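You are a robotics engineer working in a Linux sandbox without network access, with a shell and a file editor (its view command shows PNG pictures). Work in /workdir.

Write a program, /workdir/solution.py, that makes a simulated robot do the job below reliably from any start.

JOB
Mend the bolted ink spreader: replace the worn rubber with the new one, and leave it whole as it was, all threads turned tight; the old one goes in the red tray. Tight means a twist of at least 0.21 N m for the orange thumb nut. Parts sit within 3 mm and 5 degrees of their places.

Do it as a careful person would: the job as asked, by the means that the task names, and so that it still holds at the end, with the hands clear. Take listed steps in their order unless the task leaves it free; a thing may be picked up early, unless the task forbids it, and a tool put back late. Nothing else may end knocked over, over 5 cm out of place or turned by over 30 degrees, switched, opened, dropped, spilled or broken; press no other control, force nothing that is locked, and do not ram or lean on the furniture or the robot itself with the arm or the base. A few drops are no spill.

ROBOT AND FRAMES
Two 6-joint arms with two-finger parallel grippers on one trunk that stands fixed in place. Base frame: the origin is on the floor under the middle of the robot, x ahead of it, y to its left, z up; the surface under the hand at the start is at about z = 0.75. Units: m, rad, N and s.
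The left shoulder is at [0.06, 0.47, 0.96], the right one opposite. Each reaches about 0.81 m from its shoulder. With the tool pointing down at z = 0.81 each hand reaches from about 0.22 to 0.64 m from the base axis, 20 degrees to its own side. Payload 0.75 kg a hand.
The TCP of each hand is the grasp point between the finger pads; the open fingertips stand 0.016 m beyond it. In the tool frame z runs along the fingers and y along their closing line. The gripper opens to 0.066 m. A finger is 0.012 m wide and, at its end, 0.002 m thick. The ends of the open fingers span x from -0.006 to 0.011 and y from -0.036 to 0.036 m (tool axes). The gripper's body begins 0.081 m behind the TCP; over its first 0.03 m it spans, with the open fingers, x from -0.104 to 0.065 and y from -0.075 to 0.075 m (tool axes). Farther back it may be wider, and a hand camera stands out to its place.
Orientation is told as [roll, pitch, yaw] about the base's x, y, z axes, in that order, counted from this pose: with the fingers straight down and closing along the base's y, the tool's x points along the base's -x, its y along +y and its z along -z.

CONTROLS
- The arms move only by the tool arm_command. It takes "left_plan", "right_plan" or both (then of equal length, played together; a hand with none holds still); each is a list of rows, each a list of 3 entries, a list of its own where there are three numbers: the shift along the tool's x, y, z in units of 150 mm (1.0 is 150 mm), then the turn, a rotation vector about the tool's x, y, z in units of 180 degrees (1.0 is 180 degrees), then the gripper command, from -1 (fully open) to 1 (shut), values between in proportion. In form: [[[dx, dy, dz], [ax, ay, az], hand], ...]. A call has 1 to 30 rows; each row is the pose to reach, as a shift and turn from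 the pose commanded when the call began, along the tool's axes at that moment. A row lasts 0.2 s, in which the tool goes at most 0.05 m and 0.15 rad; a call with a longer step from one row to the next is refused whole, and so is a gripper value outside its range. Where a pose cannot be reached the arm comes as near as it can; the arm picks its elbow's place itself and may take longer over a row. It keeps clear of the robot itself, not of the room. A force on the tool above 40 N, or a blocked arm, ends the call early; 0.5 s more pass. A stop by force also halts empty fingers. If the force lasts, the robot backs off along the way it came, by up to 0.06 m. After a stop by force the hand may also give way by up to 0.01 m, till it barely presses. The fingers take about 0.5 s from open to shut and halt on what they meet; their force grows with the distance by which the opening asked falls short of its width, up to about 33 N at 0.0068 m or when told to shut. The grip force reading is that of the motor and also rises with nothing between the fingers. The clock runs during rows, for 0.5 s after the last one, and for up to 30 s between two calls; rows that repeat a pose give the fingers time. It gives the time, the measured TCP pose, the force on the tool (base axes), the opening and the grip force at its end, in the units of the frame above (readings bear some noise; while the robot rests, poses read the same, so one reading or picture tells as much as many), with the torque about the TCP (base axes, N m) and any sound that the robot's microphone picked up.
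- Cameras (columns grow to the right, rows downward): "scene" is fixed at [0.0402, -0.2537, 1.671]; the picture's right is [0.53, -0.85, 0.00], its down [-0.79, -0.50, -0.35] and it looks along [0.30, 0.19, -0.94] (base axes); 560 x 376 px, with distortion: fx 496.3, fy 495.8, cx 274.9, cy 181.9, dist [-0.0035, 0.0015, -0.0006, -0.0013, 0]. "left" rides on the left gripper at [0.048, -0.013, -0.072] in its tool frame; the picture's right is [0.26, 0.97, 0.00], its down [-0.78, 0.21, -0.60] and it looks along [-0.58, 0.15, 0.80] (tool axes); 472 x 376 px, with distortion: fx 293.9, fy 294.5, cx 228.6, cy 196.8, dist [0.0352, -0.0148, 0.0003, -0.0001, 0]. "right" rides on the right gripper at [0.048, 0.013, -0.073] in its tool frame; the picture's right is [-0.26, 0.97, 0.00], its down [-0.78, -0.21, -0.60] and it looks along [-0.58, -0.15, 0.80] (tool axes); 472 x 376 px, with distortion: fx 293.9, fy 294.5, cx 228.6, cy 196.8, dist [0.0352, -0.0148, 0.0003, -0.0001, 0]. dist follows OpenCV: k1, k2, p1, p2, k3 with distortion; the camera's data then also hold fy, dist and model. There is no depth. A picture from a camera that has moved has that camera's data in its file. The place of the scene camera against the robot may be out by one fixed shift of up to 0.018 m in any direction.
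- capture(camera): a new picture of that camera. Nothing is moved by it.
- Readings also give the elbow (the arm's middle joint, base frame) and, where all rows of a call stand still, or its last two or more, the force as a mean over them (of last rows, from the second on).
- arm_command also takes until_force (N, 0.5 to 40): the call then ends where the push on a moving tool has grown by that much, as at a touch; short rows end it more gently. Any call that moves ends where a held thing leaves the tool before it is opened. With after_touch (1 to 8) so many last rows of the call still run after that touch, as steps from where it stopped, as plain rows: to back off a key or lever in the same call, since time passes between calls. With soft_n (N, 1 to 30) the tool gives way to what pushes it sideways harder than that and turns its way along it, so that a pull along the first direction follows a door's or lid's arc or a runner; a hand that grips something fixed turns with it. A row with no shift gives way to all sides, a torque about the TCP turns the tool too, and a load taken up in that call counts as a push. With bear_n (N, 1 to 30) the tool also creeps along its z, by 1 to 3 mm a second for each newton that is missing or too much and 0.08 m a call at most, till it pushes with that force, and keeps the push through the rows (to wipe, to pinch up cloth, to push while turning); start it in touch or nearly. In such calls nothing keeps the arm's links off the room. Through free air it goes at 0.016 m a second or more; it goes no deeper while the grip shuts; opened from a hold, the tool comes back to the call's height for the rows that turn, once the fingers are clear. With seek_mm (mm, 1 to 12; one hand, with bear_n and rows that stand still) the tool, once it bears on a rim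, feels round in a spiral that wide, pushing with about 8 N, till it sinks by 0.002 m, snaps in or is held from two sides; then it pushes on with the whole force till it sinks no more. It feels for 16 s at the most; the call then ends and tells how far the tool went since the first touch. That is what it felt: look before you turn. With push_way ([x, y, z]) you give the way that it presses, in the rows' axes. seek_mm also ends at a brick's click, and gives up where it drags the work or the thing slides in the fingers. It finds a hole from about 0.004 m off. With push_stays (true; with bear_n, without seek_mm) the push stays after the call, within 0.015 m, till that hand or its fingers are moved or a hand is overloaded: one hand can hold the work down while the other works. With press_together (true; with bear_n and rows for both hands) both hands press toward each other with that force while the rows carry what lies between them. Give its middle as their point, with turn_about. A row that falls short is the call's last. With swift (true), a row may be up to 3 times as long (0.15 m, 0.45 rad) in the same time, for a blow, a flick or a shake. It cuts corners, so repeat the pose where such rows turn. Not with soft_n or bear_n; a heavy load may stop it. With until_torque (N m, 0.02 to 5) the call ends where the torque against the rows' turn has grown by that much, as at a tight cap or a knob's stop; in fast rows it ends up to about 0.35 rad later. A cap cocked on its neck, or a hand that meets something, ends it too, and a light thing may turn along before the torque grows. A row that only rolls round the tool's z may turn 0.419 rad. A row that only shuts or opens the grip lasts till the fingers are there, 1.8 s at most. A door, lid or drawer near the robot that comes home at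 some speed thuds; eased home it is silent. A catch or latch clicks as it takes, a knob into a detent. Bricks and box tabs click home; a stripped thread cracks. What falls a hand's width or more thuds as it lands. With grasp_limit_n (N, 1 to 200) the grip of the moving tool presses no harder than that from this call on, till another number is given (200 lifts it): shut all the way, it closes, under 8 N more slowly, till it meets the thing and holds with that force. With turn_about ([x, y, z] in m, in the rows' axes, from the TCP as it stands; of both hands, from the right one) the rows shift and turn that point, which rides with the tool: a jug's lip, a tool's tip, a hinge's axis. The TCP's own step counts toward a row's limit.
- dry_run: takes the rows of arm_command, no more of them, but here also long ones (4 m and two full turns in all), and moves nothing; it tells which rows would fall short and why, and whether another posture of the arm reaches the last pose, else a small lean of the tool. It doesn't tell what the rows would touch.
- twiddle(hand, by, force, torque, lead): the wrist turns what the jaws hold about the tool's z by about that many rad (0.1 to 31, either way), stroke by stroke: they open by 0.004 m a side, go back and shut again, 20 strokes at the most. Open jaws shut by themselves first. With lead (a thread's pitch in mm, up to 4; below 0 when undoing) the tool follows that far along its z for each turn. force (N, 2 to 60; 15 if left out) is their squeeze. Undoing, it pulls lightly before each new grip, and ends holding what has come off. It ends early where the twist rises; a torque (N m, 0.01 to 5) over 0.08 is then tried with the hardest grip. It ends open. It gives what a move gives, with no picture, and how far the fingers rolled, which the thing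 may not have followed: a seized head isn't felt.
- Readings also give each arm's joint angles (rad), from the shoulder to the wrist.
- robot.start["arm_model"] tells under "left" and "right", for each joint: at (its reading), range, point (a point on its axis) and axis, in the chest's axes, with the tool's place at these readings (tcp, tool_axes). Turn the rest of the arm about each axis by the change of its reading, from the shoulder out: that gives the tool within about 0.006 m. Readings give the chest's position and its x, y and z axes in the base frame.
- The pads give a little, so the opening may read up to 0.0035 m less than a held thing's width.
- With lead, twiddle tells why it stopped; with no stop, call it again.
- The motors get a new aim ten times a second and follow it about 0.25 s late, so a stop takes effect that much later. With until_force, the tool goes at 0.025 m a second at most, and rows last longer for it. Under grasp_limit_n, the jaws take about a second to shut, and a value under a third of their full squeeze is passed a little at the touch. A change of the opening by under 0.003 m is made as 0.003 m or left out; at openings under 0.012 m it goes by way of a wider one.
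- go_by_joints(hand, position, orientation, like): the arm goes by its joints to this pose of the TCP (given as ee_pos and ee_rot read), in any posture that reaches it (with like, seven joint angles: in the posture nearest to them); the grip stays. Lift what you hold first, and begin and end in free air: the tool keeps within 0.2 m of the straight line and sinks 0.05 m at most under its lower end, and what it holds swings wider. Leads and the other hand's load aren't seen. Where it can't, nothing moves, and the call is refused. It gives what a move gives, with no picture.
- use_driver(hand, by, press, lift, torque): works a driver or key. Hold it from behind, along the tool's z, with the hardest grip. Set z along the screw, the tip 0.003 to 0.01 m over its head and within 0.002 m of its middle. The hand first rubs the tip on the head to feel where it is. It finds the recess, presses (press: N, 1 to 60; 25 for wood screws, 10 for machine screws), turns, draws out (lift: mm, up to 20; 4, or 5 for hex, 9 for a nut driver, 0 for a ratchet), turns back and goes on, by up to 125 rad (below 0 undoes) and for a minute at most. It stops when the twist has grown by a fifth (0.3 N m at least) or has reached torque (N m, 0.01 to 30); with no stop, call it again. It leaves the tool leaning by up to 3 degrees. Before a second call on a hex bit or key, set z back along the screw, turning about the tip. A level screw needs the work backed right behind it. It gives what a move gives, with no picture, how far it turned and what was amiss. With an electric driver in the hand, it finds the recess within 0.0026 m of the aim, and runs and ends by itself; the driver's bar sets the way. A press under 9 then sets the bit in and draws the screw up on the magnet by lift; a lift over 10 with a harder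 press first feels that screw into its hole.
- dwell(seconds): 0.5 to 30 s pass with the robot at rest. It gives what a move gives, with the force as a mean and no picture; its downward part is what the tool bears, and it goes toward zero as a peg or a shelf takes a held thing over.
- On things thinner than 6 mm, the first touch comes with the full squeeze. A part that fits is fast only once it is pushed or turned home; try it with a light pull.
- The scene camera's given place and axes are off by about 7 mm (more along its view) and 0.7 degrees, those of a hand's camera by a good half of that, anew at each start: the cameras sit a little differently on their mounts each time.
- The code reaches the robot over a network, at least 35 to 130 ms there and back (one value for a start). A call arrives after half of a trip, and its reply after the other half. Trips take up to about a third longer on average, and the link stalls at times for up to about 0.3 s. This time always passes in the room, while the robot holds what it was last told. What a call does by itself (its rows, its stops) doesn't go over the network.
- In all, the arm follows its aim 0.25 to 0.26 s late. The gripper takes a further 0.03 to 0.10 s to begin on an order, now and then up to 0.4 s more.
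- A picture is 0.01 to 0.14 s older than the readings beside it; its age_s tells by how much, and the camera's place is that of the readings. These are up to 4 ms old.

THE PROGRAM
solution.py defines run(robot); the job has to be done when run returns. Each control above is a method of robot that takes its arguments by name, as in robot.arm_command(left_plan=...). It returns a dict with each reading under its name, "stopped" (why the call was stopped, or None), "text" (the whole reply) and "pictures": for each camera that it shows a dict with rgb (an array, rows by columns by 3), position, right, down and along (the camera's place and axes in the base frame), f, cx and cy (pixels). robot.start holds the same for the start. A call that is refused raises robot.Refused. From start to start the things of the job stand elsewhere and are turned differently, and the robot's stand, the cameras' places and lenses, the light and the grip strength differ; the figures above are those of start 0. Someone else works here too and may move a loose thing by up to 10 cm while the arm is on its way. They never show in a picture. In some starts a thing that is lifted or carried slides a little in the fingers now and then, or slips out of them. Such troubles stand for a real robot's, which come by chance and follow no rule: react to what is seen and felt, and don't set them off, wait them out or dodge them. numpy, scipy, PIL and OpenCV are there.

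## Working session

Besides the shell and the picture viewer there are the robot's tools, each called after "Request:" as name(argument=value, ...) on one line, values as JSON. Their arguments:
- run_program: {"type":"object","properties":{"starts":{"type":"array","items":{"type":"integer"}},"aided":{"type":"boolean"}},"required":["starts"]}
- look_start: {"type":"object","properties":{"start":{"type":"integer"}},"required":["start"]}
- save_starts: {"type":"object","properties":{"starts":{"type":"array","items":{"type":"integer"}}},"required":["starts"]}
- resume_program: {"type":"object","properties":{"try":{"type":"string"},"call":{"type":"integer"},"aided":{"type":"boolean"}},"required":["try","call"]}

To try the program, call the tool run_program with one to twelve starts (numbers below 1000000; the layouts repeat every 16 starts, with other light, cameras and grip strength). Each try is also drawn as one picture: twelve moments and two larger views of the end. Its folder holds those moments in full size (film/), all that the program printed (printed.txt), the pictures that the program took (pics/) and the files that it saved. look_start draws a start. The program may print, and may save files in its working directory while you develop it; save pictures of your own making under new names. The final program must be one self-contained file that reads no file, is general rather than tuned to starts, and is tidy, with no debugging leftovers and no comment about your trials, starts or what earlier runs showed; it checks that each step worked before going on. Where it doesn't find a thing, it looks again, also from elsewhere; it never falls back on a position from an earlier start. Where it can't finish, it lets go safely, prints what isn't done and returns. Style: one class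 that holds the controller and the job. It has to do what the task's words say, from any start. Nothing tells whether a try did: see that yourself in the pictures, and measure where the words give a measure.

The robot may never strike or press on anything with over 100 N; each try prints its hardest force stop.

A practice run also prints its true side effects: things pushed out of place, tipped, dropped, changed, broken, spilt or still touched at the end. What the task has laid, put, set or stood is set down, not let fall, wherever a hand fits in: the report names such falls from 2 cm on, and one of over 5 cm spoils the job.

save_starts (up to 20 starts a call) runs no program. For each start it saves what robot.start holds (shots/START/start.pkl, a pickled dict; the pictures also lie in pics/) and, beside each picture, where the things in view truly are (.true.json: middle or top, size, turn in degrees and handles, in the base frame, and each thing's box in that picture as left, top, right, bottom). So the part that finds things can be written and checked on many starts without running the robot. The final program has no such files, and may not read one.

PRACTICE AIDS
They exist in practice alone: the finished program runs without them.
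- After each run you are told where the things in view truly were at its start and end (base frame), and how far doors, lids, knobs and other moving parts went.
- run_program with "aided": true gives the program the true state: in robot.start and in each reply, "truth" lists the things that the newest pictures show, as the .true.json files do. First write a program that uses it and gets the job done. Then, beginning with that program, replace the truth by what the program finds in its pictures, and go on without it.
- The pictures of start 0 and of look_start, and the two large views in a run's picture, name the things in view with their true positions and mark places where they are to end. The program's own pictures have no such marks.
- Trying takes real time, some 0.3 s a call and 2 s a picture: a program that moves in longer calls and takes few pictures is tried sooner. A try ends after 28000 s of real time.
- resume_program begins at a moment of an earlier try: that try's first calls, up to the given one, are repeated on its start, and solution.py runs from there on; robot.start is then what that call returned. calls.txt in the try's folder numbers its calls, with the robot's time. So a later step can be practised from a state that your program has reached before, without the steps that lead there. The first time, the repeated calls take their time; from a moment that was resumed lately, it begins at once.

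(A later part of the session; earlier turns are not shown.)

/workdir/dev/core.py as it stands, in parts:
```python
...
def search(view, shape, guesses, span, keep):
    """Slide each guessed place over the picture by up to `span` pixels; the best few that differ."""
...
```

Request:
run_program(starts=[167,164,172,155,135,151,161,170,171,163], aided=true)

```text
start 167: the program ran to its end; ended at 800 s after 486 calls; force stops 0; side effects: none; picture: runs/043_start167/film.png
truly, at the start (base frame, m): new rubber middle [0.396, 0.272, 0.77], turned 68.0 degrees; clamp bar middle [0.455, 0.04, 0.789], turned -90.0 degrees; orange thumb nut middle [0.455, 0.04, 0.802], turned -90.0 degrees; worn rubber middle [0.444, 0.04, 0.779], turned -90.0 degrees; red tray top [0.436, -0.19, 0.754], turned -72.0 degrees; red tray middle [0.436, -0.19, 0.764], turned -72.0 degrees; spreader handle middle [0.486, 0.04, 0.783], turned -90.0 degrees; spreader jig middle [0.475, 0.04, 0.762], turned -90.0 degrees; spares board middle [0.436, 0.278, 0.758], turned -91.0 degrees; rubber band middle [0.509, -0.381, 0.751], turned -90.0 degrees; spreader leaflet middle [0.685, 0.01, 0.883], turned -90.0 degrees; cord offcut middle [0.561, -0.382, 0.752]
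truly, at the end (base frame, m): new rubber middle [0.445, 0.039, 0.779], turned -90.0 degrees; clamp bar middle [0.456, 0.039, 0.789], turned -91.0 degrees; orange thumb nut middle [0.455, 0.04, 0.802], turned -155.0 degrees; worn rubber middle [0.436, -0.19, 0.758], turned -162.0 degrees; red tray top [0.436, -0.19, 0.754], turned -72.0 degrees; cardboard sheet middle [0.425, -0.54, 0.752], turned -90.0 degrees; masking tape wad middle [0.482, -0.515, 0.758], turned -115.0 degrees; spares board middle [0.436, 0.278, 0.758], turned -91.0 degrees; rubber band middle [0.509, -0.381, 0.751], turned -90.0 degrees; rubber band middle [0.53, -0.455, 0.754], turned -90.0 degrees; rubber band middle [0.532, -0.451, 0.752], turned -90.0 degrees; rubber band middle [0.539, -0.45, 0.755], turned -90.0 degrees; rubber band middle [0.538, -0.449, 0.751], turned -90.0 degrees; cardboard disc middle [0.533, -0.51, 0.751], turned -90.0 degrees; cord offcut middle [0.561, -0.382, 0.752]; jar lid middle [0.614, -0.426, 0.813], turned -90.0 degrees
258 the thumb nut does not get down to its place on the spreader
279 the thumb nut does not get down to its place on the spreader
300 the thumb nut does not get down to its place on the spreader
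The spreader is mended and the worn rubber lies in the red tray.
calls 486 clock 800.3 real 1742

start 164: the program ran to its end; ended at 795 s after 473 calls; force stops 0; side effects: none; picture: runs/043_start164/film.png
truly, at the start (base frame, m): new rubber middle [0.337, 0.268, 0.769], turned -141.0 degrees; clamp bar middle [0.405, -0.01, 0.789], turned -90.0 degrees; orange thumb nut middle [0.405, -0.01, 0.802], turned -90.0 degrees; worn rubber middle [0.394, -0.01, 0.779], turned -90.0 degrees; red tray top [0.369, -0.204, 0.754], turned -87.0 degrees; spares board middle [0.38, 0.27, 0.758], turned -87.0 degrees; red tray middle [0.369, -0.204, 0.764], turned -87.0 degrees; spreader handle middle [0.436, -0.01, 0.783], turned -90.0 degrees; spreader jig middle [0.425, -0.01, 0.762], turned -90.0 degrees; foam offcut middle [0.635, 0.244, 0.752], its own corners [[0.558, 0.325, 0.752], [0.545, 0.182, 0.752], [0.709, 0.187, 0.752], [0.726, 0.284, 0.752]], 100% lying open; spreader leaflet middle [0.615, -0.043, 0.883], turned -88.0 degrees; flowered cloth middle [0.643, 0.312, 0.753], its own corners [[0.535, 0.425, 0.753], [0.525, 0.222, 0.751], [0.739, 0.28, 0.756], [0.715, 0.372, 0.752]], 100% lying open; cloth scrap middle [0.526, 0.408, 0.751], its own corners [[0.499, 0.454, 0.751], [0.504, 0.391, 0.751], [0.543, 0.364, 0.751], [0.563, 0.424, 0.751]], 100% lying open; rubber band middle [0.459, -0.431, 0.751], turned -90.0 degrees; cord offcut middle [0.511, -0.432, 0.752]
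truly, at the end (base frame, m): new rubber middle [0.395, -0.01, 0.779], turned -91.0 degrees; clamp bar middle [0.406, -0.01, 0.789], turned -91.0 degrees; orange thumb nut middle [0.405, -0.009, 0.802], turned -168.0 degrees; worn rubber middle [0.37, -0.202, 0.758], turned -177.0 degrees; red tray top [0.37, -0.203, 0.754], turned -87.0 degrees; cardboard sheet middle [0.375, -0.59, 0.752], turned -90.0 degrees; rubber band middle [0.459, -0.431, 0.751], turned -90.0 degrees; masking tape wad middle [0.432, -0.565, 0.758], turned -115.0 degrees; spares board middle [0.38, 0.27, 0.758], turned -87.0 degrees; rubber band middle [0.482, -0.501, 0.752], turned -90.0 degrees; rubber band middle [0.489, -0.5, 0.755], turned -90.0 degrees; rubber band middle [0.488, -0.499, 0.751], turned -90.0 degrees; cord offcut middle [0.511, -0.432, 0.752]; bottle cap middle [0.554, -0.603, 0.89], turned -162.0 degrees; cloth scrap middle [0.526, 0.408, 0.751], its own corners [[0.499, 0.454, 0.751], [0.504, 0.391, 0.751], [0.543, 0.364, 0.751], [0.563, 0.424, 0.751]], 100% lying open; cardboard disc middle [0.483, -0.56, 0.751], turned -90.0 degrees
234 the thumb nut is not between the fingers
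271 the thumb nut does not get down to its place on the spreader
286 the thumb nut does not get down to its place on the spreader
303 the thumb nut does not get down to its place on the spreader
The spreader is mended and the worn rubber lies in the red tray.
calls 473 clock 795.3 real 1767

start 172: the program ran to its end; ended at 623 s after 380 calls; force stops 0; side effects: none; picture: runs/043_start172/film.png
truly, at the start (base frame, m): new rubber middle [0.334, 0.3, 0.769], turned -63.0 degrees; clamp bar middle [0.355, -0.06, 0.789], turned -90.0 degrees; orange thumb nut middle [0.355, -0.06, 0.802], turned -90.0 degrees; worn rubber middle [0.344, -0.06, 0.779], turned -90.0 degrees; red tray top [0.315, -0.275, 0.754], turned -88.0 degrees; spreader handle middle [0.386, -0.06, 0.783], turned -90.0 degrees; spreader jig middle [0.375, -0.06, 0.762], turned -90.0 degrees; red tray middle [0.315, -0.275, 0.764], turned -88.0 degrees; spares board middle [0.356, 0.199, 0.758], turned -94.0 degrees; spreader leaflet middle [0.585, -0.09, 0.883], turned -90.0 degrees; foam offcut middle [0.585, 0.194, 0.752], its own corners [[0.508, 0.275, 0.752], [0.495, 0.132, 0.752], [0.659, 0.137, 0.752], [0.676, 0.234, 0.752]], 100% lying open; flowered cloth middle [0.593, 0.262, 0.753], its own corners [[0.485, 0.375, 0.753], [0.475, 0.172, 0.751], [0.689, 0.23, 0.756], [0.665, 0.322, 0.752]], 100% lying open; rubber band middle [0.409, -0.481, 0.751], turned -90.0 degrees; cord offcut middle [0.461, -0.482, 0.752]
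truly, at the end (base frame, m): new rubber middle [0.344, -0.059, 0.779], turned -91.0 degrees; clamp bar middle [0.355, -0.059, 0.789], turned -91.0 degrees; orange thumb nut middle [0.355, -0.059, 0.802], turned -177.0 degrees; worn rubber middle [0.315, -0.274, 0.758], turned -178.0 degrees; red tray top [0.315, -0.275, 0.754], turned -88.0 degrees; rubber band middle [0.409, -0.481, 0.751], turned -90.0 degrees; red tray middle [0.315, -0.275, 0.764], turned -88.0 degrees; jar lid middle [0.514, -0.526, 0.813], turned -90.0 degrees; cord offcut middle [0.461, -0.482, 0.752]; rubber band middle [0.43, -0.555, 0.754], turned -90.0 degrees; rubber band middle [0.432, -0.551, 0.752], turned -90.0 degrees; rubber band middle [0.439, -0.55, 0.755], turned -90.0 degrees; rubber band middle [0.438, -0.549, 0.751], turned -90.0 degrees; masking tape wad middle [0.382, -0.615, 0.758], turned -115.0 degrees; cloth scrap middle [0.476, 0.358, 0.751], its own corners [[0.449, 0.404, 0.751], [0.454, 0.341, 0.751], [0.493, 0.314, 0.751], [0.513, 0.374, 0.751]], 100% lying open; pigment jar middle [0.514, -0.526, 0.784], turned -90.0 degrees
The spreader is mended and the worn rubber lies in the red tray.
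calls 380 clock 622.9 real 1446

start 155: the program ran to its end; ended at 637 s after 400 calls; force stops 0; side effects: none; picture: runs/043_start155/film.png
truly, at the start (base frame, m): new rubber middle [0.5, 0.145, 0.77], turned 110.0 degrees; clamp bar middle [0.455, -0.06, 0.789], turned -90.0 degrees; orange thumb nut middle [0.455, -0.06, 0.802], turned -90.0 degrees; worn rubber middle [0.444, -0.06, 0.779], turned -90.0 degrees; red tray top [0.461, -0.309, 0.754], turned -92.0 degrees; spreader handle middle [0.486, -0.06, 0.783], turned -90.0 degrees; spares board middle [0.44, 0.198, 0.758], turned -99.0 degrees; spreader jig middle [0.475, -0.06, 0.762], turned -90.0 degrees; red tray middle [0.461, -0.309, 0.764], turned -92.0 degrees; spreader leaflet middle [0.685, -0.09, 0.883], turned -90.0 degrees; rubber band middle [0.508, -0.481, 0.751], turned -90.0 degrees; foam offcut middle [0.685, 0.194, 0.752], its own corners [[0.608, 0.275, 0.752], [0.595, 0.132, 0.752], [0.759, 0.137, 0.752], [0.776, 0.234, 0.752]], 100% lying open; cord offcut middle [0.561, -0.482, 0.752]; flowered cloth middle [0.693, 0.261, 0.753], its own corners [[0.585, 0.375, 0.753], [0.575, 0.172, 0.751], [0.789, 0.23, 0.756], [0.765, 0.322, 0.752]], 100% lying open
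truly, at the end (base frame, m): new rubber middle [0.445, -0.058, 0.779], turned -91.0 degrees; clamp bar middle [0.455, -0.058, 0.789], turned -90.0 degrees; orange thumb nut middle [0.455, -0.059, 0.802], turned -177.0 degrees; worn rubber middle [0.462, -0.306, 0.758], turned -2.0 degrees; red tray top [0.462, -0.308, 0.754], turned -92.0 degrees; red tray middle [0.462, -0.308, 0.764], turned -92.0 degrees; rubber band middle [0.508, -0.481, 0.751], turned -90.0 degrees; cardboard sheet middle [0.425, -0.64, 0.752], turned -90.0 degrees; masking tape wad middle [0.482, -0.615, 0.758], turned -115.0 degrees; rubber band middle [0.53, -0.555, 0.754], turned -90.0 degrees; rubber band middle [0.532, -0.551, 0.752], turned -90.0 degrees; rubber band middle [0.539, -0.55, 0.755], turned -90.0 degrees; rubber band middle [0.538, -0.549, 0.751], turned -90.0 degrees; spares board middle [0.44, 0.198, 0.758], turned -99.0 degrees; cord offcut middle [0.561, -0.482, 0.752]; cardboard disc middle [0.533, -0.61, 0.751], turned -90.0 degrees
The spreader is mended and the worn rubber lies in the red tray.
calls 400 clock 636.8 real 1505

start 135: the program ran to its end; ended at 766 s after 458 calls; force stops 0; side effects: none; picture: runs/043_start135/film.png
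truly, at the start (base frame, m): new rubber middle [0.396, 0.272, 0.77], turned 68.0 degrees; clamp bar middle [0.455, 0.04, 0.789], turned -90.0 degrees; orange thumb nut middle [0.455, 0.04, 0.802], turned -90.0 degrees; worn rubber middle [0.444, 0.04, 0.779], turned -90.0 degrees; red tray top [0.436, -0.19, 0.754], turned -72.0 degrees; red tray middle [0.436, -0.19, 0.764], turned -72.0 degrees; spreader handle middle [0.486, 0.04, 0.783], turned -90.0 degrees; spreader jig middle [0.475, 0.04, 0.762], turned -90.0 degrees; spares board middle [0.436, 0.278, 0.758], turned -91.0 degrees; spreader leaflet middle [0.685, 0.01, 0.883], turned -90.0 degrees
truly, at the end (base frame, m): new rubber middle [0.445, 0.039, 0.779], turned -91.0 degrees; clamp bar middle [0.456, 0.039, 0.789], turned -91.0 degrees; orange thumb nut middle [0.455, 0.04, 0.802], turned -162.0 degrees; worn rubber middle [0.436, -0.191, 0.758], turned 18.0 degrees; red tray top [0.437, -0.19, 0.754], turned -72.0 degrees; cardboard sheet middle [0.425, -0.54, 0.752], turned -90.0 degrees; spares board middle [0.436, 0.278, 0.758], turned -91.0 degrees; rubber band middle [0.508, -0.381, 0.751], turned -90.0 degrees; rubber band middle [0.53, -0.455, 0.754], turned -90.0 degrees; rubber band middle [0.532, -0.451, 0.752], turned -90.0 degrees; rubber band middle [0.539, -0.45, 0.755], turned -90.0 degrees; rubber band middle [0.538, -0.449, 0.751], turned -90.0 degrees; cardboard disc middle [0.533, -0.51, 0.751], turned -90.0 degrees; cord offcut middle [0.561, -0.382, 0.752]; jar lid middle [0.614, -0.426, 0.813], turned -90.0 degrees; cloth scrap middle [0.576, 0.458, 0.751], its own corners [[0.549, 0.504, 0.751], [0.554, 0.441, 0.751], [0.593, 0.414, 0.751], [0.613, 0.474, 0.751]],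 100% lying open
151 the right arm was stopped: stopped in row 6 (right hand): the held thing left the tool; the commanded pose is now the measured one
229 the left arm was stopped: stopped in row 6 (left hand): the held thing left the tool; the commanded pose is now the measured one
The spreader is mended and the worn rubber lies in the red tray.
calls 458 clock 766.2 real 1692

start 151: the program ran to its end; ended at 742 s after 455 calls; force stops 0; side effects: none; picture: runs/043_start151/film.png
truly, at the start (base frame, m): new rubber middle [0.396, 0.272, 0.77], turned 68.0 degrees; clamp bar middle [0.455, 0.04, 0.789], turned -90.0 degrees; orange thumb nut middle [0.455, 0.04, 0.802], turned -90.0 degrees; worn rubber middle [0.444, 0.04, 0.779], turned -90.0 degrees; red tray top [0.436, -0.19, 0.754], turned -72.0 degrees; red tray middle [0.436, -0.19, 0.764], turned -72.0 degrees; spreader handle middle [0.486, 0.04, 0.783], turned -90.0 degrees; spreader jig middle [0.475, 0.04, 0.762], turned -90.0 degrees; spares board middle [0.436, 0.278, 0.758], turned -91.0 degrees; spreader leaflet middle [0.685, 0.01, 0.883], turned -90.0 degrees
truly, at the end (base frame, m): new rubber middle [0.445, 0.041, 0.779], turned -91.0 degrees; clamp bar middle [0.455, 0.04, 0.789], turned -91.0 degrees; orange thumb nut middle [0.455, 0.04, 0.802], turned -153.0 degrees; worn rubber middle [0.436, -0.191, 0.758], turned -162.0 degrees; red tray top [0.436, -0.191, 0.754], turned -72.0 degrees; cardboard sheet middle [0.425, -0.54, 0.752], turned -90.0 degrees; masking tape wad middle [0.482, -0.515, 0.758], turned -115.0 degrees; spares board middle [0.437, 0.278, 0.758], turned -91.0 degrees; rubber band middle [0.509, -0.381, 0.751], turned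 -90.0 degrees; rubber band middle [0.53, -0.455, 0.754], turned -90.0 degrees; rubber band middle [0.532, -0.451, 0.752], turned -90.0 degrees; rubber band middle [0.539, -0.45, 0.755], turned -90.0 degrees; rubber band middle [0.538, -0.449, 0.751], turned -90.0 degrees; bottle cap middle [0.604, -0.553, 0.89], turned -162.0 degrees; cardboard disc middle [0.533, -0.51, 0.751], turned -90.0 degrees; cord offcut middle [0.561, -0.382, 0.752]
240 the clamp bar does not get down to its place on the spreader
The spreader is mended and the worn rubber lies in the red tray.
calls 455 clock 742.4 real 1580

start 161: the program ran to its end; ended at 681 s after 403 calls; force stops 0; side effects: none; picture: runs/043_start161/film.png
truly, at the start (base frame, m): new rubber middle [0.403, 0.328, 0.768], turned -170.0 degrees; clamp bar middle [0.405, 0.04, 0.789], turned -90.0 degrees; orange thumb nut middle [0.405, 0.04, 0.802], turned -90.0 degrees; worn rubber middle [0.394, 0.04, 0.779], turned -90.0 degrees; red tray top [0.385, -0.17, 0.754], turned -94.0 degrees; red tray middle [0.385, -0.17, 0.764], turned -94.0 degrees; spreader handle middle [0.436, 0.04, 0.783], turned -90.0 degrees; spreader jig middle [0.425, 0.04, 0.762], turned -90.0 degrees; spreader leaflet middle [0.617, 0.011, 0.883], turned -91.0 degrees; spares board middle [0.379, 0.325, 0.758], turned -90.0 degrees; jar lid middle [0.564, -0.426, 0.813], turned -90.0 degrees
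truly, at the end (base frame, m): new rubber middle [0.395, 0.04, 0.779], turned -91.0 degrees; clamp bar middle [0.406, 0.039, 0.789], turned -91.0 degrees; orange thumb nut middle [0.405, 0.04, 0.802], turned 107.0 degrees; worn rubber middle [0.383, -0.17, 0.758], turned -5.0 degrees; red tray top [0.385, -0.17, 0.754], turned -94.0 degrees; spares board middle [0.379, 0.325, 0.758], turned -90.0 degrees; cardboard sheet middle [0.375, -0.54, 0.752], turned -90.0 degrees; masking tape wad middle [0.432, -0.515, 0.758], turned -115.0 degrees; rubber band middle [0.458, -0.381, 0.751], turned -90.0 degrees; bottle cap middle [0.554, -0.553, 0.89], turned -162.0 degrees; rubber band middle [0.48, -0.455, 0.754], turned -90.0 degrees; rubber band middle [0.482, -0.451, 0.752], turned -90.0 degrees; rubber band middle [0.489, -0.45, 0.755], turned -90.0 degrees; rubber band middle [0.488, -0.449, 0.751], turned -90.0 degrees; cardboard disc middle [0.483, -0.51, 0.751], turned -90.0 degrees; jar lid middle [0.564, -0.426, 0.813], turned -90.0 degrees
240 the thumb nut does not get down to its place on the spreader
The spreader is mended and the worn rubber lies in the red tray.
calls 403 clock 680.6 real 1510

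start 170: the program ran to its end; ended at 706 s after 435 calls; force stops 0; side effects: none; picture: runs/043_start170/film.png
truly, at the start (base frame, m): new rubber middle [0.483, 0.18, 0.771], turned 169.0 degrees; clamp bar middle [0.455, -0.16, 0.789], turned -90.0 degrees; orange thumb nut middle [0.455, -0.16, 0.802], turned -90.0 degrees; worn rubber middle [0.444, -0.16, 0.779], turned -90.0 degrees; red tray top [0.435, -0.389, 0.754], turned -89.0 degrees; spares board middle [0.457, 0.102, 0.758], turned -91.0 degrees; red tray middle [0.435, -0.389, 0.764], turned -89.0 degrees; spreader handle middle [0.486, -0.16, 0.783], turned -90.0 degrees; spreader jig middle [0.475, -0.16, 0.762], turned -90.0 degrees; rubber band middle [0.508, -0.581, 0.751], turned -90.0 degrees; cord offcut middle [0.561, -0.582, 0.752]; spreader leaflet middle [0.685, -0.19, 0.883], turned -90.0 degrees; rubber band middle [0.539, -0.65, 0.755], turned -90.0 degrees; rubber band middle [0.532, -0.651, 0.752], turned -90.0 degrees; rubber band middle [0.538, -0.649, 0.751], turned -90.0 degrees; rubber band middle [0.53, -0.655, 0.754], turned -90.0 degrees
truly, at the end (base frame, m): new rubber middle [0.445, -0.159, 0.779], turned -91.0 degrees; clamp bar middle [0.455, -0.159, 0.789], turned -91.0 degrees; orange thumb nut middle [0.455, -0.159, 0.802], turned -171.0 degrees; worn rubber middle [0.434, -0.389, 0.758], turned 2.0 degrees; red tray top [0.435, -0.389, 0.754], turned -89.0 degrees; red tray middle [0.435, -0.389, 0.764], turned -89.0 degrees; rubber band middle [0.508, -0.581, 0.751], turned -90.0 degrees; cord offcut middle [0.561, -0.582, 0.752]; rubber band middle [0.53, -0.655, 0.754], turned -90.0 degrees; rubber band middle [0.532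, -0.651, 0.752], turned -90.0 degrees; rubber band middle [0.539, -0.65, 0.755], turned -90.0 degrees; rubber band middle [0.538, -0.649, 0.751], turned -90.0 degrees; jar lid middle [0.614, -0.626, 0.813], turned -90.0 degrees; masking tape wad middle [0.482, -0.715, 0.758], turned -115.0 degrees; cardboard sheet middle [0.425, -0.74, 0.752], turned -90.0 degrees; spreader handle middle [0.486, -0.16, 0.783], turned -91.0 degrees
207 the new rubber does not get down to its place on the spreader
The spreader is mended and the worn rubber lies in the red tray.
calls 435 clock 706.4 real 1686

start 171: the program ran to its end; ended at 665 s after 405 calls; force stops 0; side effects: none; picture: runs/043_start171/film.png
truly, at the start (base frame, m): new rubber middle [0.5, 0.145, 0.77], turned 110.0 degrees; clamp bar middle [0.455, -0.06, 0.789], turned -90.0 degrees; orange thumb nut middle [0.455, -0.06, 0.802], turned -90.0 degrees; worn rubber middle [0.444, -0.06, 0.779], turned -90.0 degrees; red tray top [0.461, -0.309, 0.754], turned -92.0 degrees; spares board middle [0.44, 0.198, 0.758], turned -99.0 degrees; red tray middle [0.461, -0.309, 0.764], turned -92.0 degrees; spreader handle middle [0.486, -0.06, 0.783], turned -90.0 degrees; spreader jig middle [0.475, -0.06, 0.762], turned -90.0 degrees; spreader leaflet middle [0.685, -0.09, 0.883], turned -90.0 degrees; rubber band middle [0.508, -0.481, 0.751], turned -90.0 degrees; cloth scrap middle [0.576, 0.358, 0.751], its own corners [[0.549, 0.404, 0.751], [0.554, 0.341, 0.751], [0.593, 0.314, 0.751], [0.613, 0.374, 0.751]], 100% lying open; cord offcut middle [0.561, -0.482, 0.752]; foam offcut middle [0.685, 0.194, 0.752], its own corners [[0.608, 0.275, 0.752], [0.595, 0.132, 0.752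], [0.759, 0.137, 0.752], [0.776, 0.234, 0.752]], 100% lying open; flowered cloth middle [0.693, 0.261, 0.753], its own corners [[0.585, 0.375, 0.753], [0.575, 0.172, 0.751], [0.789, 0.23, 0.756], [0.765, 0.322, 0.752]], 100% lying open
truly, at the end (base frame, m): new rubber middle [0.445, -0.058, 0.779], turned -91.0 degrees; clamp bar middle [0.456, -0.058, 0.789], turned -91.0 degrees; orange thumb nut middle [0.455, -0.059, 0.802], turned 167.0 degrees; worn rubber middle [0.461, -0.309, 0.758], turned -2.0 degrees; red tray top [0.461, -0.309, 0.754], turned -92.0 degrees; red tray middle [0.461, -0.309, 0.764], turned -92.0 degrees; rubber band middle [0.508, -0.481, 0.751], turned -90.0 degrees; cardboard sheet middle [0.425, -0.64, 0.752], turned -90.0 degrees; masking tape wad middle [0.482, -0.615, 0.758], turned -115.0 degrees; rubber band middle [0.53, -0.555, 0.754], turned -90.0 degrees; rubber band middle [0.532, -0.551, 0.752], turned -90.0 degrees; rubber band middle [0.539, -0.55, 0.755], turned -90.0 degrees; rubber band middle [0.538, -0.549, 0.751], turned -90.0 degrees; spares board middle [0.44, 0.198, 0.758], turned -99.0 degrees; cord offcut middle [0.561, -0.482, 0.752]; cloth scrap middle [0.576, 0.358, 0.751], its own corners [[0.549, 0.404, 0.751], [0.554, 0.341, 0.751], [0.593, 0.314, 0.751], [0.613, 0.374, 0.751]], 100% lying open
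The spreader is mended and the worn rubber lies in the red tray.
calls 405 clock 664.7 real 1485

start 163: the program ran to its end; ended at 629 s after 377 calls; force stops 0; side effects: none; picture: runs/043_start163/film.png
truly, at the start (base frame, m): new rubber middle [0.293, 0.338, 0.769], turned -47.0 degrees; clamp bar middle [0.355, 0.04, 0.789], turned -90.0 degrees; orange thumb nut middle [0.355, 0.04, 0.802], turned -90.0 degrees; worn rubber middle [0.344, 0.04, 0.779], turned -90.0 degrees; red tray top [0.35, -0.154, 0.754], turned -82.0 degrees; red tray middle [0.35, -0.154, 0.764], turned -82.0 degrees; spreader handle middle [0.386, 0.04, 0.783], turned -90.0 degrees; spreader jig middle [0.375, 0.04, 0.762], turned -90.0 degrees; spreader leaflet middle [0.585, 0.01, 0.883], turned -90.0 degrees; spares board middle [0.366, 0.281, 0.758], turned -91.0 degrees; rubber band middle [0.408, -0.381, 0.751], turned -90.0 degrees; cord offcut middle [0.461, -0.382, 0.752]; rubber band middle [0.439, -0.45, 0.755], turned -90.0 degrees; rubber band middle [0.438, -0.449, 0.751], turned -90.0 degrees; rubber band middle [0.432, -0.451, 0.752], turned -90.0 degrees; rubber band middle [0.43, -0.455, 0.754], turned -90.0 degrees
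truly, at the end (base frame, m): new rubber middle [0.345, 0.039, 0.779], turned -90.0 degrees; clamp bar middle [0.356, 0.039, 0.789], turned -90.0 degrees; orange thumb nut middle [0.355, 0.039, 0.802], turned -167.0 degrees; worn rubber middle [0.353, -0.153, 0.758], turned -172.0 degrees; red tray top [0.351, -0.153, 0.754], turned -82.0 degrees; bottle cap middle [0.504, -0.553, 0.89], turned -162.0 degrees; masking tape wad middle [0.382, -0.515, 0.758], turned -115.0 degrees; cardboard sheet middle [0.325, -0.54, 0.752], turned -90.0 degrees; rubber band middle [0.408, -0.381, 0.751], turned -90.0 degrees; rubber band middle [0.43, -0.455, 0.754], turned -90.0 degrees; rubber band middle [0.432, -0.451, 0.752], turned -90.0 degrees; rubber band middle [0.439, -0.45, 0.755], turned -90.0 degrees; rubber band middle [0.438, -0.449, 0.751], turned -90.0 degrees; jar lid middle [0.514, -0.426, 0.813], turned -90.0 degrees; cardboard disc middle [0.433, -0.51, 0.751], turned -90.0 degrees; spares board middle [0.366, 0.281, 0.758], turned -91.0 degrees
The spreader is mended and the worn rubber lies in the red tray.
calls 377 clock 629.1 real 1418
```

```bash
cd /workdir; python3 - <<'E'
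import glob,re
for f in sorted(glob.glob('/workdir/runs/043*/dev.txt')):
    s=''; 
    for l in open(f):
        m=re.search(r'roll 0\.0[457] None (\w) \[[^\]]*\] q6 (\S+) F \[([^\]]*)\] M \[([^\]]*)\]',l)
        if m: s+=' %d'%round(100*float(m.group(4).split()[2]))
        if 'OVER' in l: s+='\n      OVER'
        if 'TRUTH' in l: s+=' ['+re.search(r"nut', \{'\w+': (\S+)\}",l).group(1)+']'
    print(f.split('/')[-2],s)
E
grep -il "crack" runs/043*/dev.txt; grep "START_NUT" runs/043*/dev.txt | sed 's/runs\///'
```

```text
043_start135  9 9 12 19 23 26 29 33 34 37 36 37 28 26 17 16 24 33 37 45 51 59
      OVER [-132.0] 30 23 11 14 19 33 [-133.0] 25 39 27 55 31 58 [-145.0] 40 65 59 59 62 67 [-160.0] 65 67 66 58 56 50 [-162.0]
043_start151  25 29 40 31 30 27 34 32 40 43 45 40 53
      OVER [-139.0] 44 35 33 26 23 15 [-140.0] 16 25 39 45 53 56 [-142.0] 48 56 53 46 54 53 [-151.0] 42 48 77 24 36 39 [-153.0]
043_start155  8 8 6 3 4 7 8 8 9 17 16 18 21 16 30 35 30 26 29 41 34 36 38 40 55 59
      OVER [-152.0] 41 65 59 67 54 61 [-161.0] 60 60 59 53 52 57 [-170.0] 56 44 65 70 32 48 [-175.0] 34 41 45 52 39 73 [-177.0]
043_start161  7 5 15 12 17 18 20 26 25 30 36 38 38 38 40 45 47 49
      OVER [121.0] 34 40 32 28 17 12 [121.0] 10 15 32 45 55 68 [120.0] 64 63 66 59 63 64 [109.0] 65 59 36 50 76 13 [107.0]
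043_start163  5 10 11 12 12 17 17 18 13 27 34 32 35 30 23 28 40 44 52 43
      OVER [-138.0] 31 7 25 15 16 23 [-138.0] 35 49 60 58 67 60 [-147.0] 69 66 62 64 60 44 [-158.0] 57 60 57 57 57 50 [-167.0]
043_start164  8 10 15 17 20 25 29 35 33 32 37 40 42 45 46
      OVER [-139.0] 46 45 42 53 47 51 [-152.0] 58 58 57 58 59 54 [-164.0] 56 32 61 72 32 47 [-166.0] 44 48 41 45 39 68 [-168.0]
043_start167  9 8 8 9 10 14 18 7 23 26 31 31 13 35 16 41 42 50
      OVER [-122.0] 12 26 38 47 55 46 [-126.0] 48 47 52 53 55 57 [-143.0] 63 63 61 61 60 58 [-153.0] 57 53 39 64 28 51 [-155.0]
043_start170  10 3 10 2 13 18 15 12 6 11 24 22 31 33 32 28 28 37 37 29 46 51 44
      OVER [-144.0] 35 39 36 28 22 16 [-145.0] 10 0 28 38 47 55 [-149.0] 55 75 56 79 76 49 [-162.0] 59 63 58 70 62 63 [-171.0]
043_start171  31 27 18 21 1 23 36 32 16 39 21 37 22 32 52 39 48 51
      OVER [-156.0] 39 47 59 57 59 58 [-169.0] 56 59 59 50 65 62 [178.0] 51 59 60 61 59 61 [169.0] 55 36 66 72 21 26 [167.0]
043_start172  7 4 9 7 13 12 9 12 19 26 26 30 23 33 23 26 23 42 51 45
      OVER [-141.0] 41 55 48 51 51 55 [-154.0] 54 55 59 63 63 64 [-168.0] 67 61 57 56 56 59 [-174.0] 52 41 70 30 37 37 [-177.0]
043_start135/dev.txt:[301 538s] START_NUT True [ 1.49 -1.36 49.57]
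043_start151/dev.txt:[301 518s] START_NUT True [ 0.8   0.09 49.29]
043_start155/dev.txt:[259 443s] START_NUT True [ 0.24  0.96 50.08]
043_start161/dev.txt:[240 445s] START_NUT False [ 2.76 -3.14 54.02]
043_start161/dev.txt:[264 479s] START_NUT True [ 1.21 -0.34 49.19]
043_start163/dev.txt:[244 436s] START_NUT True [ 1.13 -1.44 49.54]
043_start164/dev.txt:[271 496s] START_NUT False [-1.57 -1.6  50.05]
043_start164/dev.txt:[286 515s] START_NUT False [ 0.37 -2.07 54.08]
043_start164/dev.txt:[303 537s] START_NUT False [ 1.79  0.23 54.16]
043_start164/dev.txt:[338 589s] START_NUT True [-1.26 -0.85 49.87]
043_start167/dev.txt:[258 481s] START_NUT False [ 3.41 -4.23 54.08]
043_start167/dev.txt:[279 508s] START_NUT False [ 4.26 -4.67 54.09]
043_start167/dev.txt:[300 536s] START_NUT False [ 2.41 -4.18 54.16]
043_start167/dev.txt:[342 599s] START_NUT True [ 1.05 -1.37 48.44]
043_start170/dev.txt:[290 504s] START_NUT True [ 0.49  1.69 49.91]
043_start171/dev.txt:[272 470s] START_NUT True [ 0.11  1.62 49.62]
043_start172/dev.txt:[242 420s] START_NUT True [ 0.84  2.12 49.52]
```

```bash
cd /workdir; awk '/MARK s09/{f=1} f' runs/043_start167/dev.txt | grep -v "PLAN" | sed -n '8,100p' | cut -c1-165
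```

```text
[235 450s] move [-101.   77.   20.] l [ 0.29  0.27 -1.02  3.69 -0.13 -1.05] q6 -2.47 F [-0.7  1.9 -0.8] M [-0.05 -0.09  0.02] w 43.5 0.0
[236 451s] settle x1 l [ 0.54 -0.2  -0.81  1.68 -1.3  -0.9 ] q6 -2.47 F [-0.1  1.1 -0.9] M [ 0.01 -0.05 -0.05] w 43.5 0.0
[237 451s]   sight thumb nut 0.92 0.92 1.00 [-100.7    76.12   -0.62] [ 0.05  0.41 44.86] err [ 1.35 -4.86 -0.62] tilt 0
[238 453s] shut l [-100.24   76.99   19.13] q6 -2.47 F [-0.9  2.   1.1] M [-0.05 -0.11 -0.04] w 27.2 12.8
[239 456s] move [-100.   77.   90.] l [-0.12  0.25 -0.95 -2.64 -1.8   0.21] q6 -2.47 F [ 1.8 -1.9 -2. ] M [ 0.05 -0.03 -0.01] w 27.2 12.4
[240 456s]   held thumb nut 0.93 0.75 [ 0.86  0.08 19.82] up [ -0.42   0.04 -57.3 ] err [ 1.46 -4.56  0.11] tilt 0
[241 459s] move [-28.  19. 148.] l [ 0.48 -0.4   0.99  2.74  1.99 -2.32] q6 -2.45 F [-1.7  2.   0.2] M [-0.05  0.   -0.01] w 27.2 12.5
[242 459s]   held thumb nut 0.92 0.76 [ 0.89  0.12 19.81] up [ -0.44  -0.1  -57.3 ] err [-0.51 -0.84  1.  ] tilt 0
[242 459s]   sight spreader 0.82 0.35 0.94 [ 1.6  -2.62  1.03] [0.01 0.23 0.08] err [ 0.73 -1.59  1.21] tilt 0
[243 461s] move [ 2. -2. 84.] l [-1.54 -0.33 -2.8   2.29  3.66  2.54] q6 -2.44 F [-0.7  1.9 -1. ] M [-0.04 -0.07  0.01] w 27.2 12.6
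[244 463s] move [ 2. -2. 78.] l [ 1.19 -0.94  2.37 -3.67 -6.36  0.79] q6 -2.44 F [ 2.  -3.   0.7] M [0.02 0.03 0.02] w 27.2 12.2
[252 474s] settle x8 l [-0.18  0.75  3.28  3.63  1.39 -6.49] q6 -2.43 F [-3.8  4.4 -0.9] M [-0.07 -0.02 -0.02] w 27.2 12.5
[255 478s]    trace (0.7 -0.2 8.4) (0.6 -0.4 5.5) (1.4 -1.3 5.2)
[255 478s] creep [ 2. -2. 69.] None l [ 1.37 -1.3   5.18 -6.73 -6.23  0.53] q6 -2.44 F [ 3.9 -2.4  7.6] M [ 0.15  0.12 -0.04] w 27.2 12.7
[256 480s] bear +1 l [ 3.39 -3.41 73.86] q6 -2.44 F [-0.5  0.2 10.1] M [0.13 0.15 0.03] w 27.2 12.4
[257 480s]   held thumb nut 0.95 0.78 [ 0.79  0.16 19.86] up [ -0.16  -0.21 -57.3 ] err [ 0.33 -1.19 -0.  ] tilt 0
[258 481s] bear -1 l [ 3.47 -3.43 73.94] q6 -2.44 F [-1.9  2.7  3. ] M [-0.03 -0.06  0.  ] w 27.2 11.8
[258 481s] START_NUT False [ 3.41 -4.23 54.08]
[258 481s] TROUBLE the thumb nut does not get down to its place on the spreader
[260 483s]    trace (-1.6 0.3 -3.2)
[260 483s] creep [ 4. -3. 77.] None l [-1.58  0.33 -3.17  1.58  2.91  0.03] q6 -2.44 F [-3.8  4.  -1. ] M [-0.04 -0.09  0.01] w 27.2 12.6
[261 485s] move [ 3. -3. 90.] l [-0.09  0.11 -5.4   4.36  3.39  0.05] q6 -2.44 F [ 4.8 -5.8 -0.5] M [0.07 0.02 0.01] w 27.2 12.2
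[262 487s] move [-58.  18. 118.] l [-1.79  0.74  1.37  3.41  2.56 -2.87] q6 -2.49 F [-0.6  0.5 -1.3] M [-0.04 -0.08 -0.05] w 27.2 13.0
[263 487s]   held thumb nut 0.92 0.75 [ 0.82  0.14 19.66] up [  0.21  -0.36 -57.3 ] err [ 1.05 -1.93  0.64] tilt 1
[263 487s]   sight spreader 0.77 0.33 1.00 [ 1.68 -2.98  0.9 ] [-0.49  0.33 -0.34] err [ 0.88 -1.88  1.02] tilt 0
[264 489s] move [ 2. -1. 84.] l [ 3.1   0.75  1.45 -0.55 -2.05  4.95] q6 -2.43 F [ 1.6 -1.1 -0.4] M [ 0.    0.09 -0.02] w 27.2 12.5
[265 491s] move [ 2. -1. 78.] l [-1.85 -0.24 -2.86 -0.68  5.17 -0.72] q6 -2.43 F [-2.9  1.7 -1.2] M [-0.03 -0.06 -0.01] w 27.2 12.1
[273 502s] settle x8 l [ 0.32  0.68 -1.72  3.78 -0.42 -1.32] q6 -2.43 F [-1.4  1.5 -1.4] M [-0.11 -0.09  0.  ] w 27.2 12.1
[276 506s]    trace (0.5 0.2 6.0) (0.5 -0.3 6.2) (1.6 -1.7 5.6)
[276 506s] creep [ 2. -2. 68.] None l [ 1.63 -1.74  5.65 -7.93 -5.71  3.61] q6 -2.43 F [ 0.5 -0.9  1.2] M [ 0.08  0.03 -0.01] w 27.2 12.8
[277 507s] bear +1 l [ 4.29 -3.67 73.63] q6 -2.43 F [-0.4  0.8 11.4] M [ 0.18  0.15 -0.01] w 27.2 12.7
[278 507s]   held thumb nut 0.94 0.77 [ 0.61  0.18 19.76] up [  0.83  -0.37 -57.29] err [ 0.28 -0.69 -0.11] tilt 1
[279 508s] bear -1 l [ 4.26 -3.57 73.83] q6 -2.43 F [ 0.9 -1.   2.3] M [0.05 0.   0.02] w 27.2 12.6
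[279 508s] START_NUT False [ 4.26 -4.67 54.09]
[279 508s] TROUBLE the thumb nut does not get down to its place on the spreader
[281 511s]    trace (-0.6 0.4 -1.0)
[281 511s] creep [ 5. -4. 77.] None l [-0.56  0.35 -1.03  3.41 -2.39 -1.36] q6 -2.43 F [ 2.4 -2.8  1. ] M [0.08 0.08 0.02] w 27.2 12.4
[282 512s] move [ 5. -3. 90.] l [-2.06  0.98 -7.65  6.12 12.4  -0.44] q6 -2.43 F [ 4.4 -5.6 -0.5] M [0.11 0.07 0.  ] w 27.2 12.5
[283 514s] move [ 5. -3. 90.] l [ 0.14  0.55 -2.61  1.93 -1.43 -1.  ] q6 -2.43 F [ 7.1 -6.6 -0.3] M [0.09 0.02 0.  ] w 27.2 12.4
[284 516s] move [-58.  19. 148.] l [-1.21 -0.35  4.44  1.88 -0.64  0.06] q6 -2.49 F [-0.7  0.7 -1.4] M [-0.06 -0.1   0.02] w 27.2 12.4
[285 516s]   held thumb nut 0.93 0.76 [ 0.67  0.15 19.61] up [  0.96  -0.39 -57.29] err [-0.15 -1.9   0.75] tilt 0
[285 516s]   sight spreader 0.81 0.39 1.00 [ 1.12 -3.64  1.41] [-0.62  0.44 -0.21] err [ 0.37 -2.4   1.47] tilt 0
[286 518s] move [ 2. -2. 84.] l [ 3.61  0.86  2.69 -5.46 -1.59  5.61] q6 -2.43 F [ 1.7 -2.3 -0.1] M [ 0.01  0.04 -0.04] w 27.2 12.5
[287 520s] move [ 2. -2. 78.] l [-1.4  -1.56 -1.7  -0.24 -1.1  -5.05] q6 -2.43 F [ 2.4 -2.  -0.2] M [0.05 0.   0.01] w 27.2 12.0
[294 530s] settle x7 l [-0.19  0.1   0.97  1.11  0.68 -1.34] q6 -2.43 F [-2.1  2.5 -0.5] M [-0.01  0.02  0.  ] w 27.2 12.2
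[297 534s]    trace (-0.4 -0.7 8.5) (0.6 -0.4 5.3) (0.5 -1.1 4.6)
[297 534s] creep [ 2. -2. 69.] None l [ 0.47 -1.1   4.59 -5.43 -5.52  0.61] q6 -2.43 F [-3.5  4.3  1. ] M [-0.03 -0.07  0.02] w 26.9 16.2
[298 535s] bear +1 l [ 2.54 -3.47 73.02] q6 -2.43 F [-0.2  0.3 10.8] M [ 0.18  0.11 -0.02] w 26.9 16.3
[299 535s]   held thumb nut 0.92 0.77 [-0.05  0.29 19.27] up [  4.5   -0.91 -57.12] err [-0.55 -0.44 -0.25] tilt 3
[300 536s] bear -1 l [ 2.6  -3.58 73.42] q6 -2.43 F [-0.2 -0.6  2.3] M [-0.01 -0.06  0.01] w 26.9 15.7
[300 536s] START_NUT False [ 2.41 -4.18 54.16]
[300 536s] TROUBLE the thumb nut does not get down to its place on the spreader
[302 539s]    trace (-1.7 1.1 -3.0)
[302 539s] creep [ 4. -4. 77.] None l [-1.69  1.06 -3.01  5.7   4.39 -0.65] q6 -2.43 F [-0.5  2.2 -0.2] M [0.01 0.06 0.01] w 26.9 15.8
[303 541s] move [ 2. -2. 90.] l [ -1.6    1.37 -11.25   8.7    9.22  -0.44] q6 -2.43 F [ 7.9 -6.7 -1.5] M [0.  0.1 0. ] w 26.9 16.0
[304 542s] move [ 2. -2. 90.] l [ 0.7  -0.29  3.45 -1.71 -4.09 -1.2 ] q6 -2.43 F [ 2.9 -2.7 -0.4] M [-0.04 -0.05  0.01] w 26.9 16.3
[305 544s] move [-100.   76.   87.] l [  0.14  -1.7    5.12 -10.47  -8.95   0.14] q6 -2.45 F [ 1.1 -2.3 -1. ] M [ 0.   -0.07  0.03] w 26.9 16.6
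[306 547s] move [-100.   76.   31.] l [-0.55  1.43  1.26  4.93  3.77 -0.25] q6 -2.44 F [-1.   0.5  1.1] M [ 0.04  0.   -0.02] w 26.9 16.3
[306 547s] settle x0 l [-0.55  1.43  1.26  4.93  3.77 -0.25] q6 -2.44 F [-1.   0.5  1.1] M [ 0.04  0.   -0.02] w 26.9 16.3
[307 549s] move [-100.   76.   18.] l [ 0.48 -0.09  0.48 -2.01  0.4  -0.5 ] q6 -2.44 F [-0.3  0.4 -0.1] M [ 0.02 -0.04  0.  ] w 26.9 16.3
[309 553s] move [-99.  76.  86.] l [-0.5   0.37 -1.09  1.33 -2.94  9.08] q6 -2.46 F [ 0.   1.1 -0.6] M [-0.04 -0.08 -0.05] w 43.9 0.2
[310 556s] move [-126.   60.  145.] l [ 1.19  0.38 -0.91  1.42 -1.14 -6.35] q6 -1.49 F [ 0.1 -0.2 -0.6] M [-0.08 -0.01 -0.03] w 43.9 0.1
[311 556s]   sight thumb nut 0.86 0.86 1.00 [-100.08   76.16    1.4 ] [ 1.02 -0.26 45.1 ] err [ 0.94 -3.98  1.4 ] tilt 0
[312 559s] move [-17. -24. 133.] l [-1.72  0.02 -9.82 10.9  15.73  2.73] q6 -1.70 F [ 1.9 -3.9  0.1] M [ 0.08 -0.01 -0.01] w 43.9 0.0
[313 559s]   sight spreader 0.80 0.70 1.00 [ 1.13 -2.14  0.95] [-0.26  0.48 -0.01] err [ 0.41 -0.99  0.99] tilt 0
[314 561s] move [-107.   69.   84.] l [  1.87  -1.51   7.58 -13.72 -11.86  -0.1 ] q6 -1.72 F [ 0.5  0.5 -0.9] M [-0.05 -0.05 -0.03] w 43.9 0.1
[315 561s]   sight thumb nut 0.87 0.87 1.00 [-99.85  75.58   0.51] [ 0.39  0.11 44.87] err [ 1.18 -4.46  0.51] tilt 0
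[317 564s] move [-100.   75.   34.] l [ 0.87  0.92  0.79  1.26  0.62 -1.49] q6 -1.69 F [ 0.3  0.  -0.9] M [ 0.03  0.03 -0.04] w 43.9 0.1
[317 564s] settle x0 l [ 0.87  0.92  0.79  1.26  0.62 -1.49] q6 -1.69 F [ 0.3  0.  -0.9] M [ 0.03  0.03 -0.04] w 43.9 0.1
[318 566s] move [-100.   75.   20.] l [-1.07 -0.26  1.14 -2.03 -0.25 -1.65] q6 -1.69 F [-1.6  1.  -0.3] M [-0.1  -0.05 -0.01] w 43.9 0.1
[319 568s] settle x1 l [-0.35  0.1  -0.63 -1.67 -0.12  1.63] q6 -1.69 F [-1.   0.5  0.1] M [ 0.02  0.01 -0.05] w 43.9 0.0
[320 568s]   sight thumb nut 0.91 0.91 1.00 [-99.79  74.78  -0.45] [ 0.11  0.12 45.09] err [ 1.23 -5.23 -0.45] tilt 0
[321 570s] shut l [-100.09   75.43   19.02] q6 -1.69 F [-0.3  0.4  0.7] M [ 0.02  0.02 -0.02] w 27.2 12.8
[322 573s] move [-100.   75.   90.] l [-0.51  1.07 -1.28  3.63  3.36 -0.6 ] q6 -1.69 F [ 0.8 -0.9 -1.8] M [-0.02 -0.01 -0.01] w 27.2 12.5
[323 573s]   held thumb nut 0.95 0.77 [-0.06  0.09 19.82] up [  0.21   0.19 -57.3 ] err [ 0.26 -3.31  0.42] tilt 0
[324 575s] move [-43. -42.  88.] l [-1.11 -1.06 -6.68 10.79  1.95  2.65] q6 -1.76 F [ 5.9 -7.6  0. ] M [0.07 0.04 0.02] w 27.2 12.8
[325 575s]   held thumb nut 0.95 0.77 [ 0.15  0.02 19.51] up [  0.16   0.26 -57.3 ] err [ 0.28 -1.07  1.62] tilt 0
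[325 575s]   sight spreader 0.77 0.46 0.64 [ 1.28 -2.77  0.81] [-0.22 -0.13 -0.03] err [ 0.21 -1.66  1.17] tilt 0
[326 578s] move [ 1. -2. 84.] l [ 2.46  0.99  2.44 -6.87 -1.42  2.03] q6 -1.64 F [ 2.5 -2.1 -1.2] M [-0.04  0.    0.01] w 27.2 12.5
[327 579s] move [ 1. -2. 78.] l [-1.12 -2.09  4.03 -1.63 -4.53 -6.32] q6 -1.64 F [ 0.   0.2 -0.8] M [-0.04 -0.09 -0.02] w 27.2 12.4
[335 590s] settle x8 l [ 0.23 -0.71  3.74 -0.57 -4.05 -0.25] q6 -1.65 F [-4.4  4.8 -0.8] M [-0.06 -0.09  0.01] w 27.2 12.4
[338 594s]    trace (-0.2 -0.4 6.3) (-0.0 0.0 5.2) (-0.4 0.5 1.1)
[338 594s] creep [ 1. -2. 68.] None l [-0.41  0.54  1.14  1.41  1.67  0.06] q6 -1.65 F [-0.1  0.1  6.8] M [ 0.21  0.12 -0.03] w 27.2 13.0
[339 595s] bear +1 l [ 0.76 -1.76 68.94] q6 -1.65 F [-8.4  9.7 10.6] M [ 0.06 -0.01 -0.02] w 27.2 12.9
[340 595s]   held thumb nut 0.96 0.76 [ 0.12  0.05 18.92] up [  0.16   0.31 -57.3 ] err [-0.48 -0.8   0.02] tilt 0
[341 598s] arm_command {'until_torque': 0.2} STOP: None | left joints allow a turn about the tool's z of: [1.571, -4.363]
[341 598s] roll 3.00 None l [ 1.49 -1.61 67.04] q6 1.35 F [-4.   3.1 10.5] M [0.2  0.12 0.05] w 27.2 12.7
[342 599s] bear -1 l [ 1.12 -1.5  67.36] q6 1.35 F [-5.8  6.5  1. ] M [-0.14 -0.04  0.03] w 27.2 12.5
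[342 599s] START_NUT True [ 1.05 -1.37 48.44]
[344 602s] move [ 2. -3. 86.] l [-0.97  1.63  0.06  6.27  4.01 -0.45] q6 1.36 F [-3.8  4.3 -2. ] M [-0.1  -0.09  0.01] w 44.2 0.1
[345 602s]   sight thumb nut 0.90 0.90 1.00 [ 1.23 -0.87 49.76] [   0.14   -0.37 -126.39] err [0.2  0.16 0.76] tilt 0
[347 604s] move [ 1. -1. 89.] l [ 1.85 -0.79  0.26 -5.3  -7.48 -1.36] q6 1.36 F [ 1.8 -2.1 -0.2] M [-0.03 -0.05 -0.01] w 44.2 0.1
[348 604s]   sight thumb nut 0.91 0.91 1.00 [ 1.29 -0.74 49.65] [   0.3    -0.37 -126.43] err [0.24 0.28 0.65] tilt 0
```

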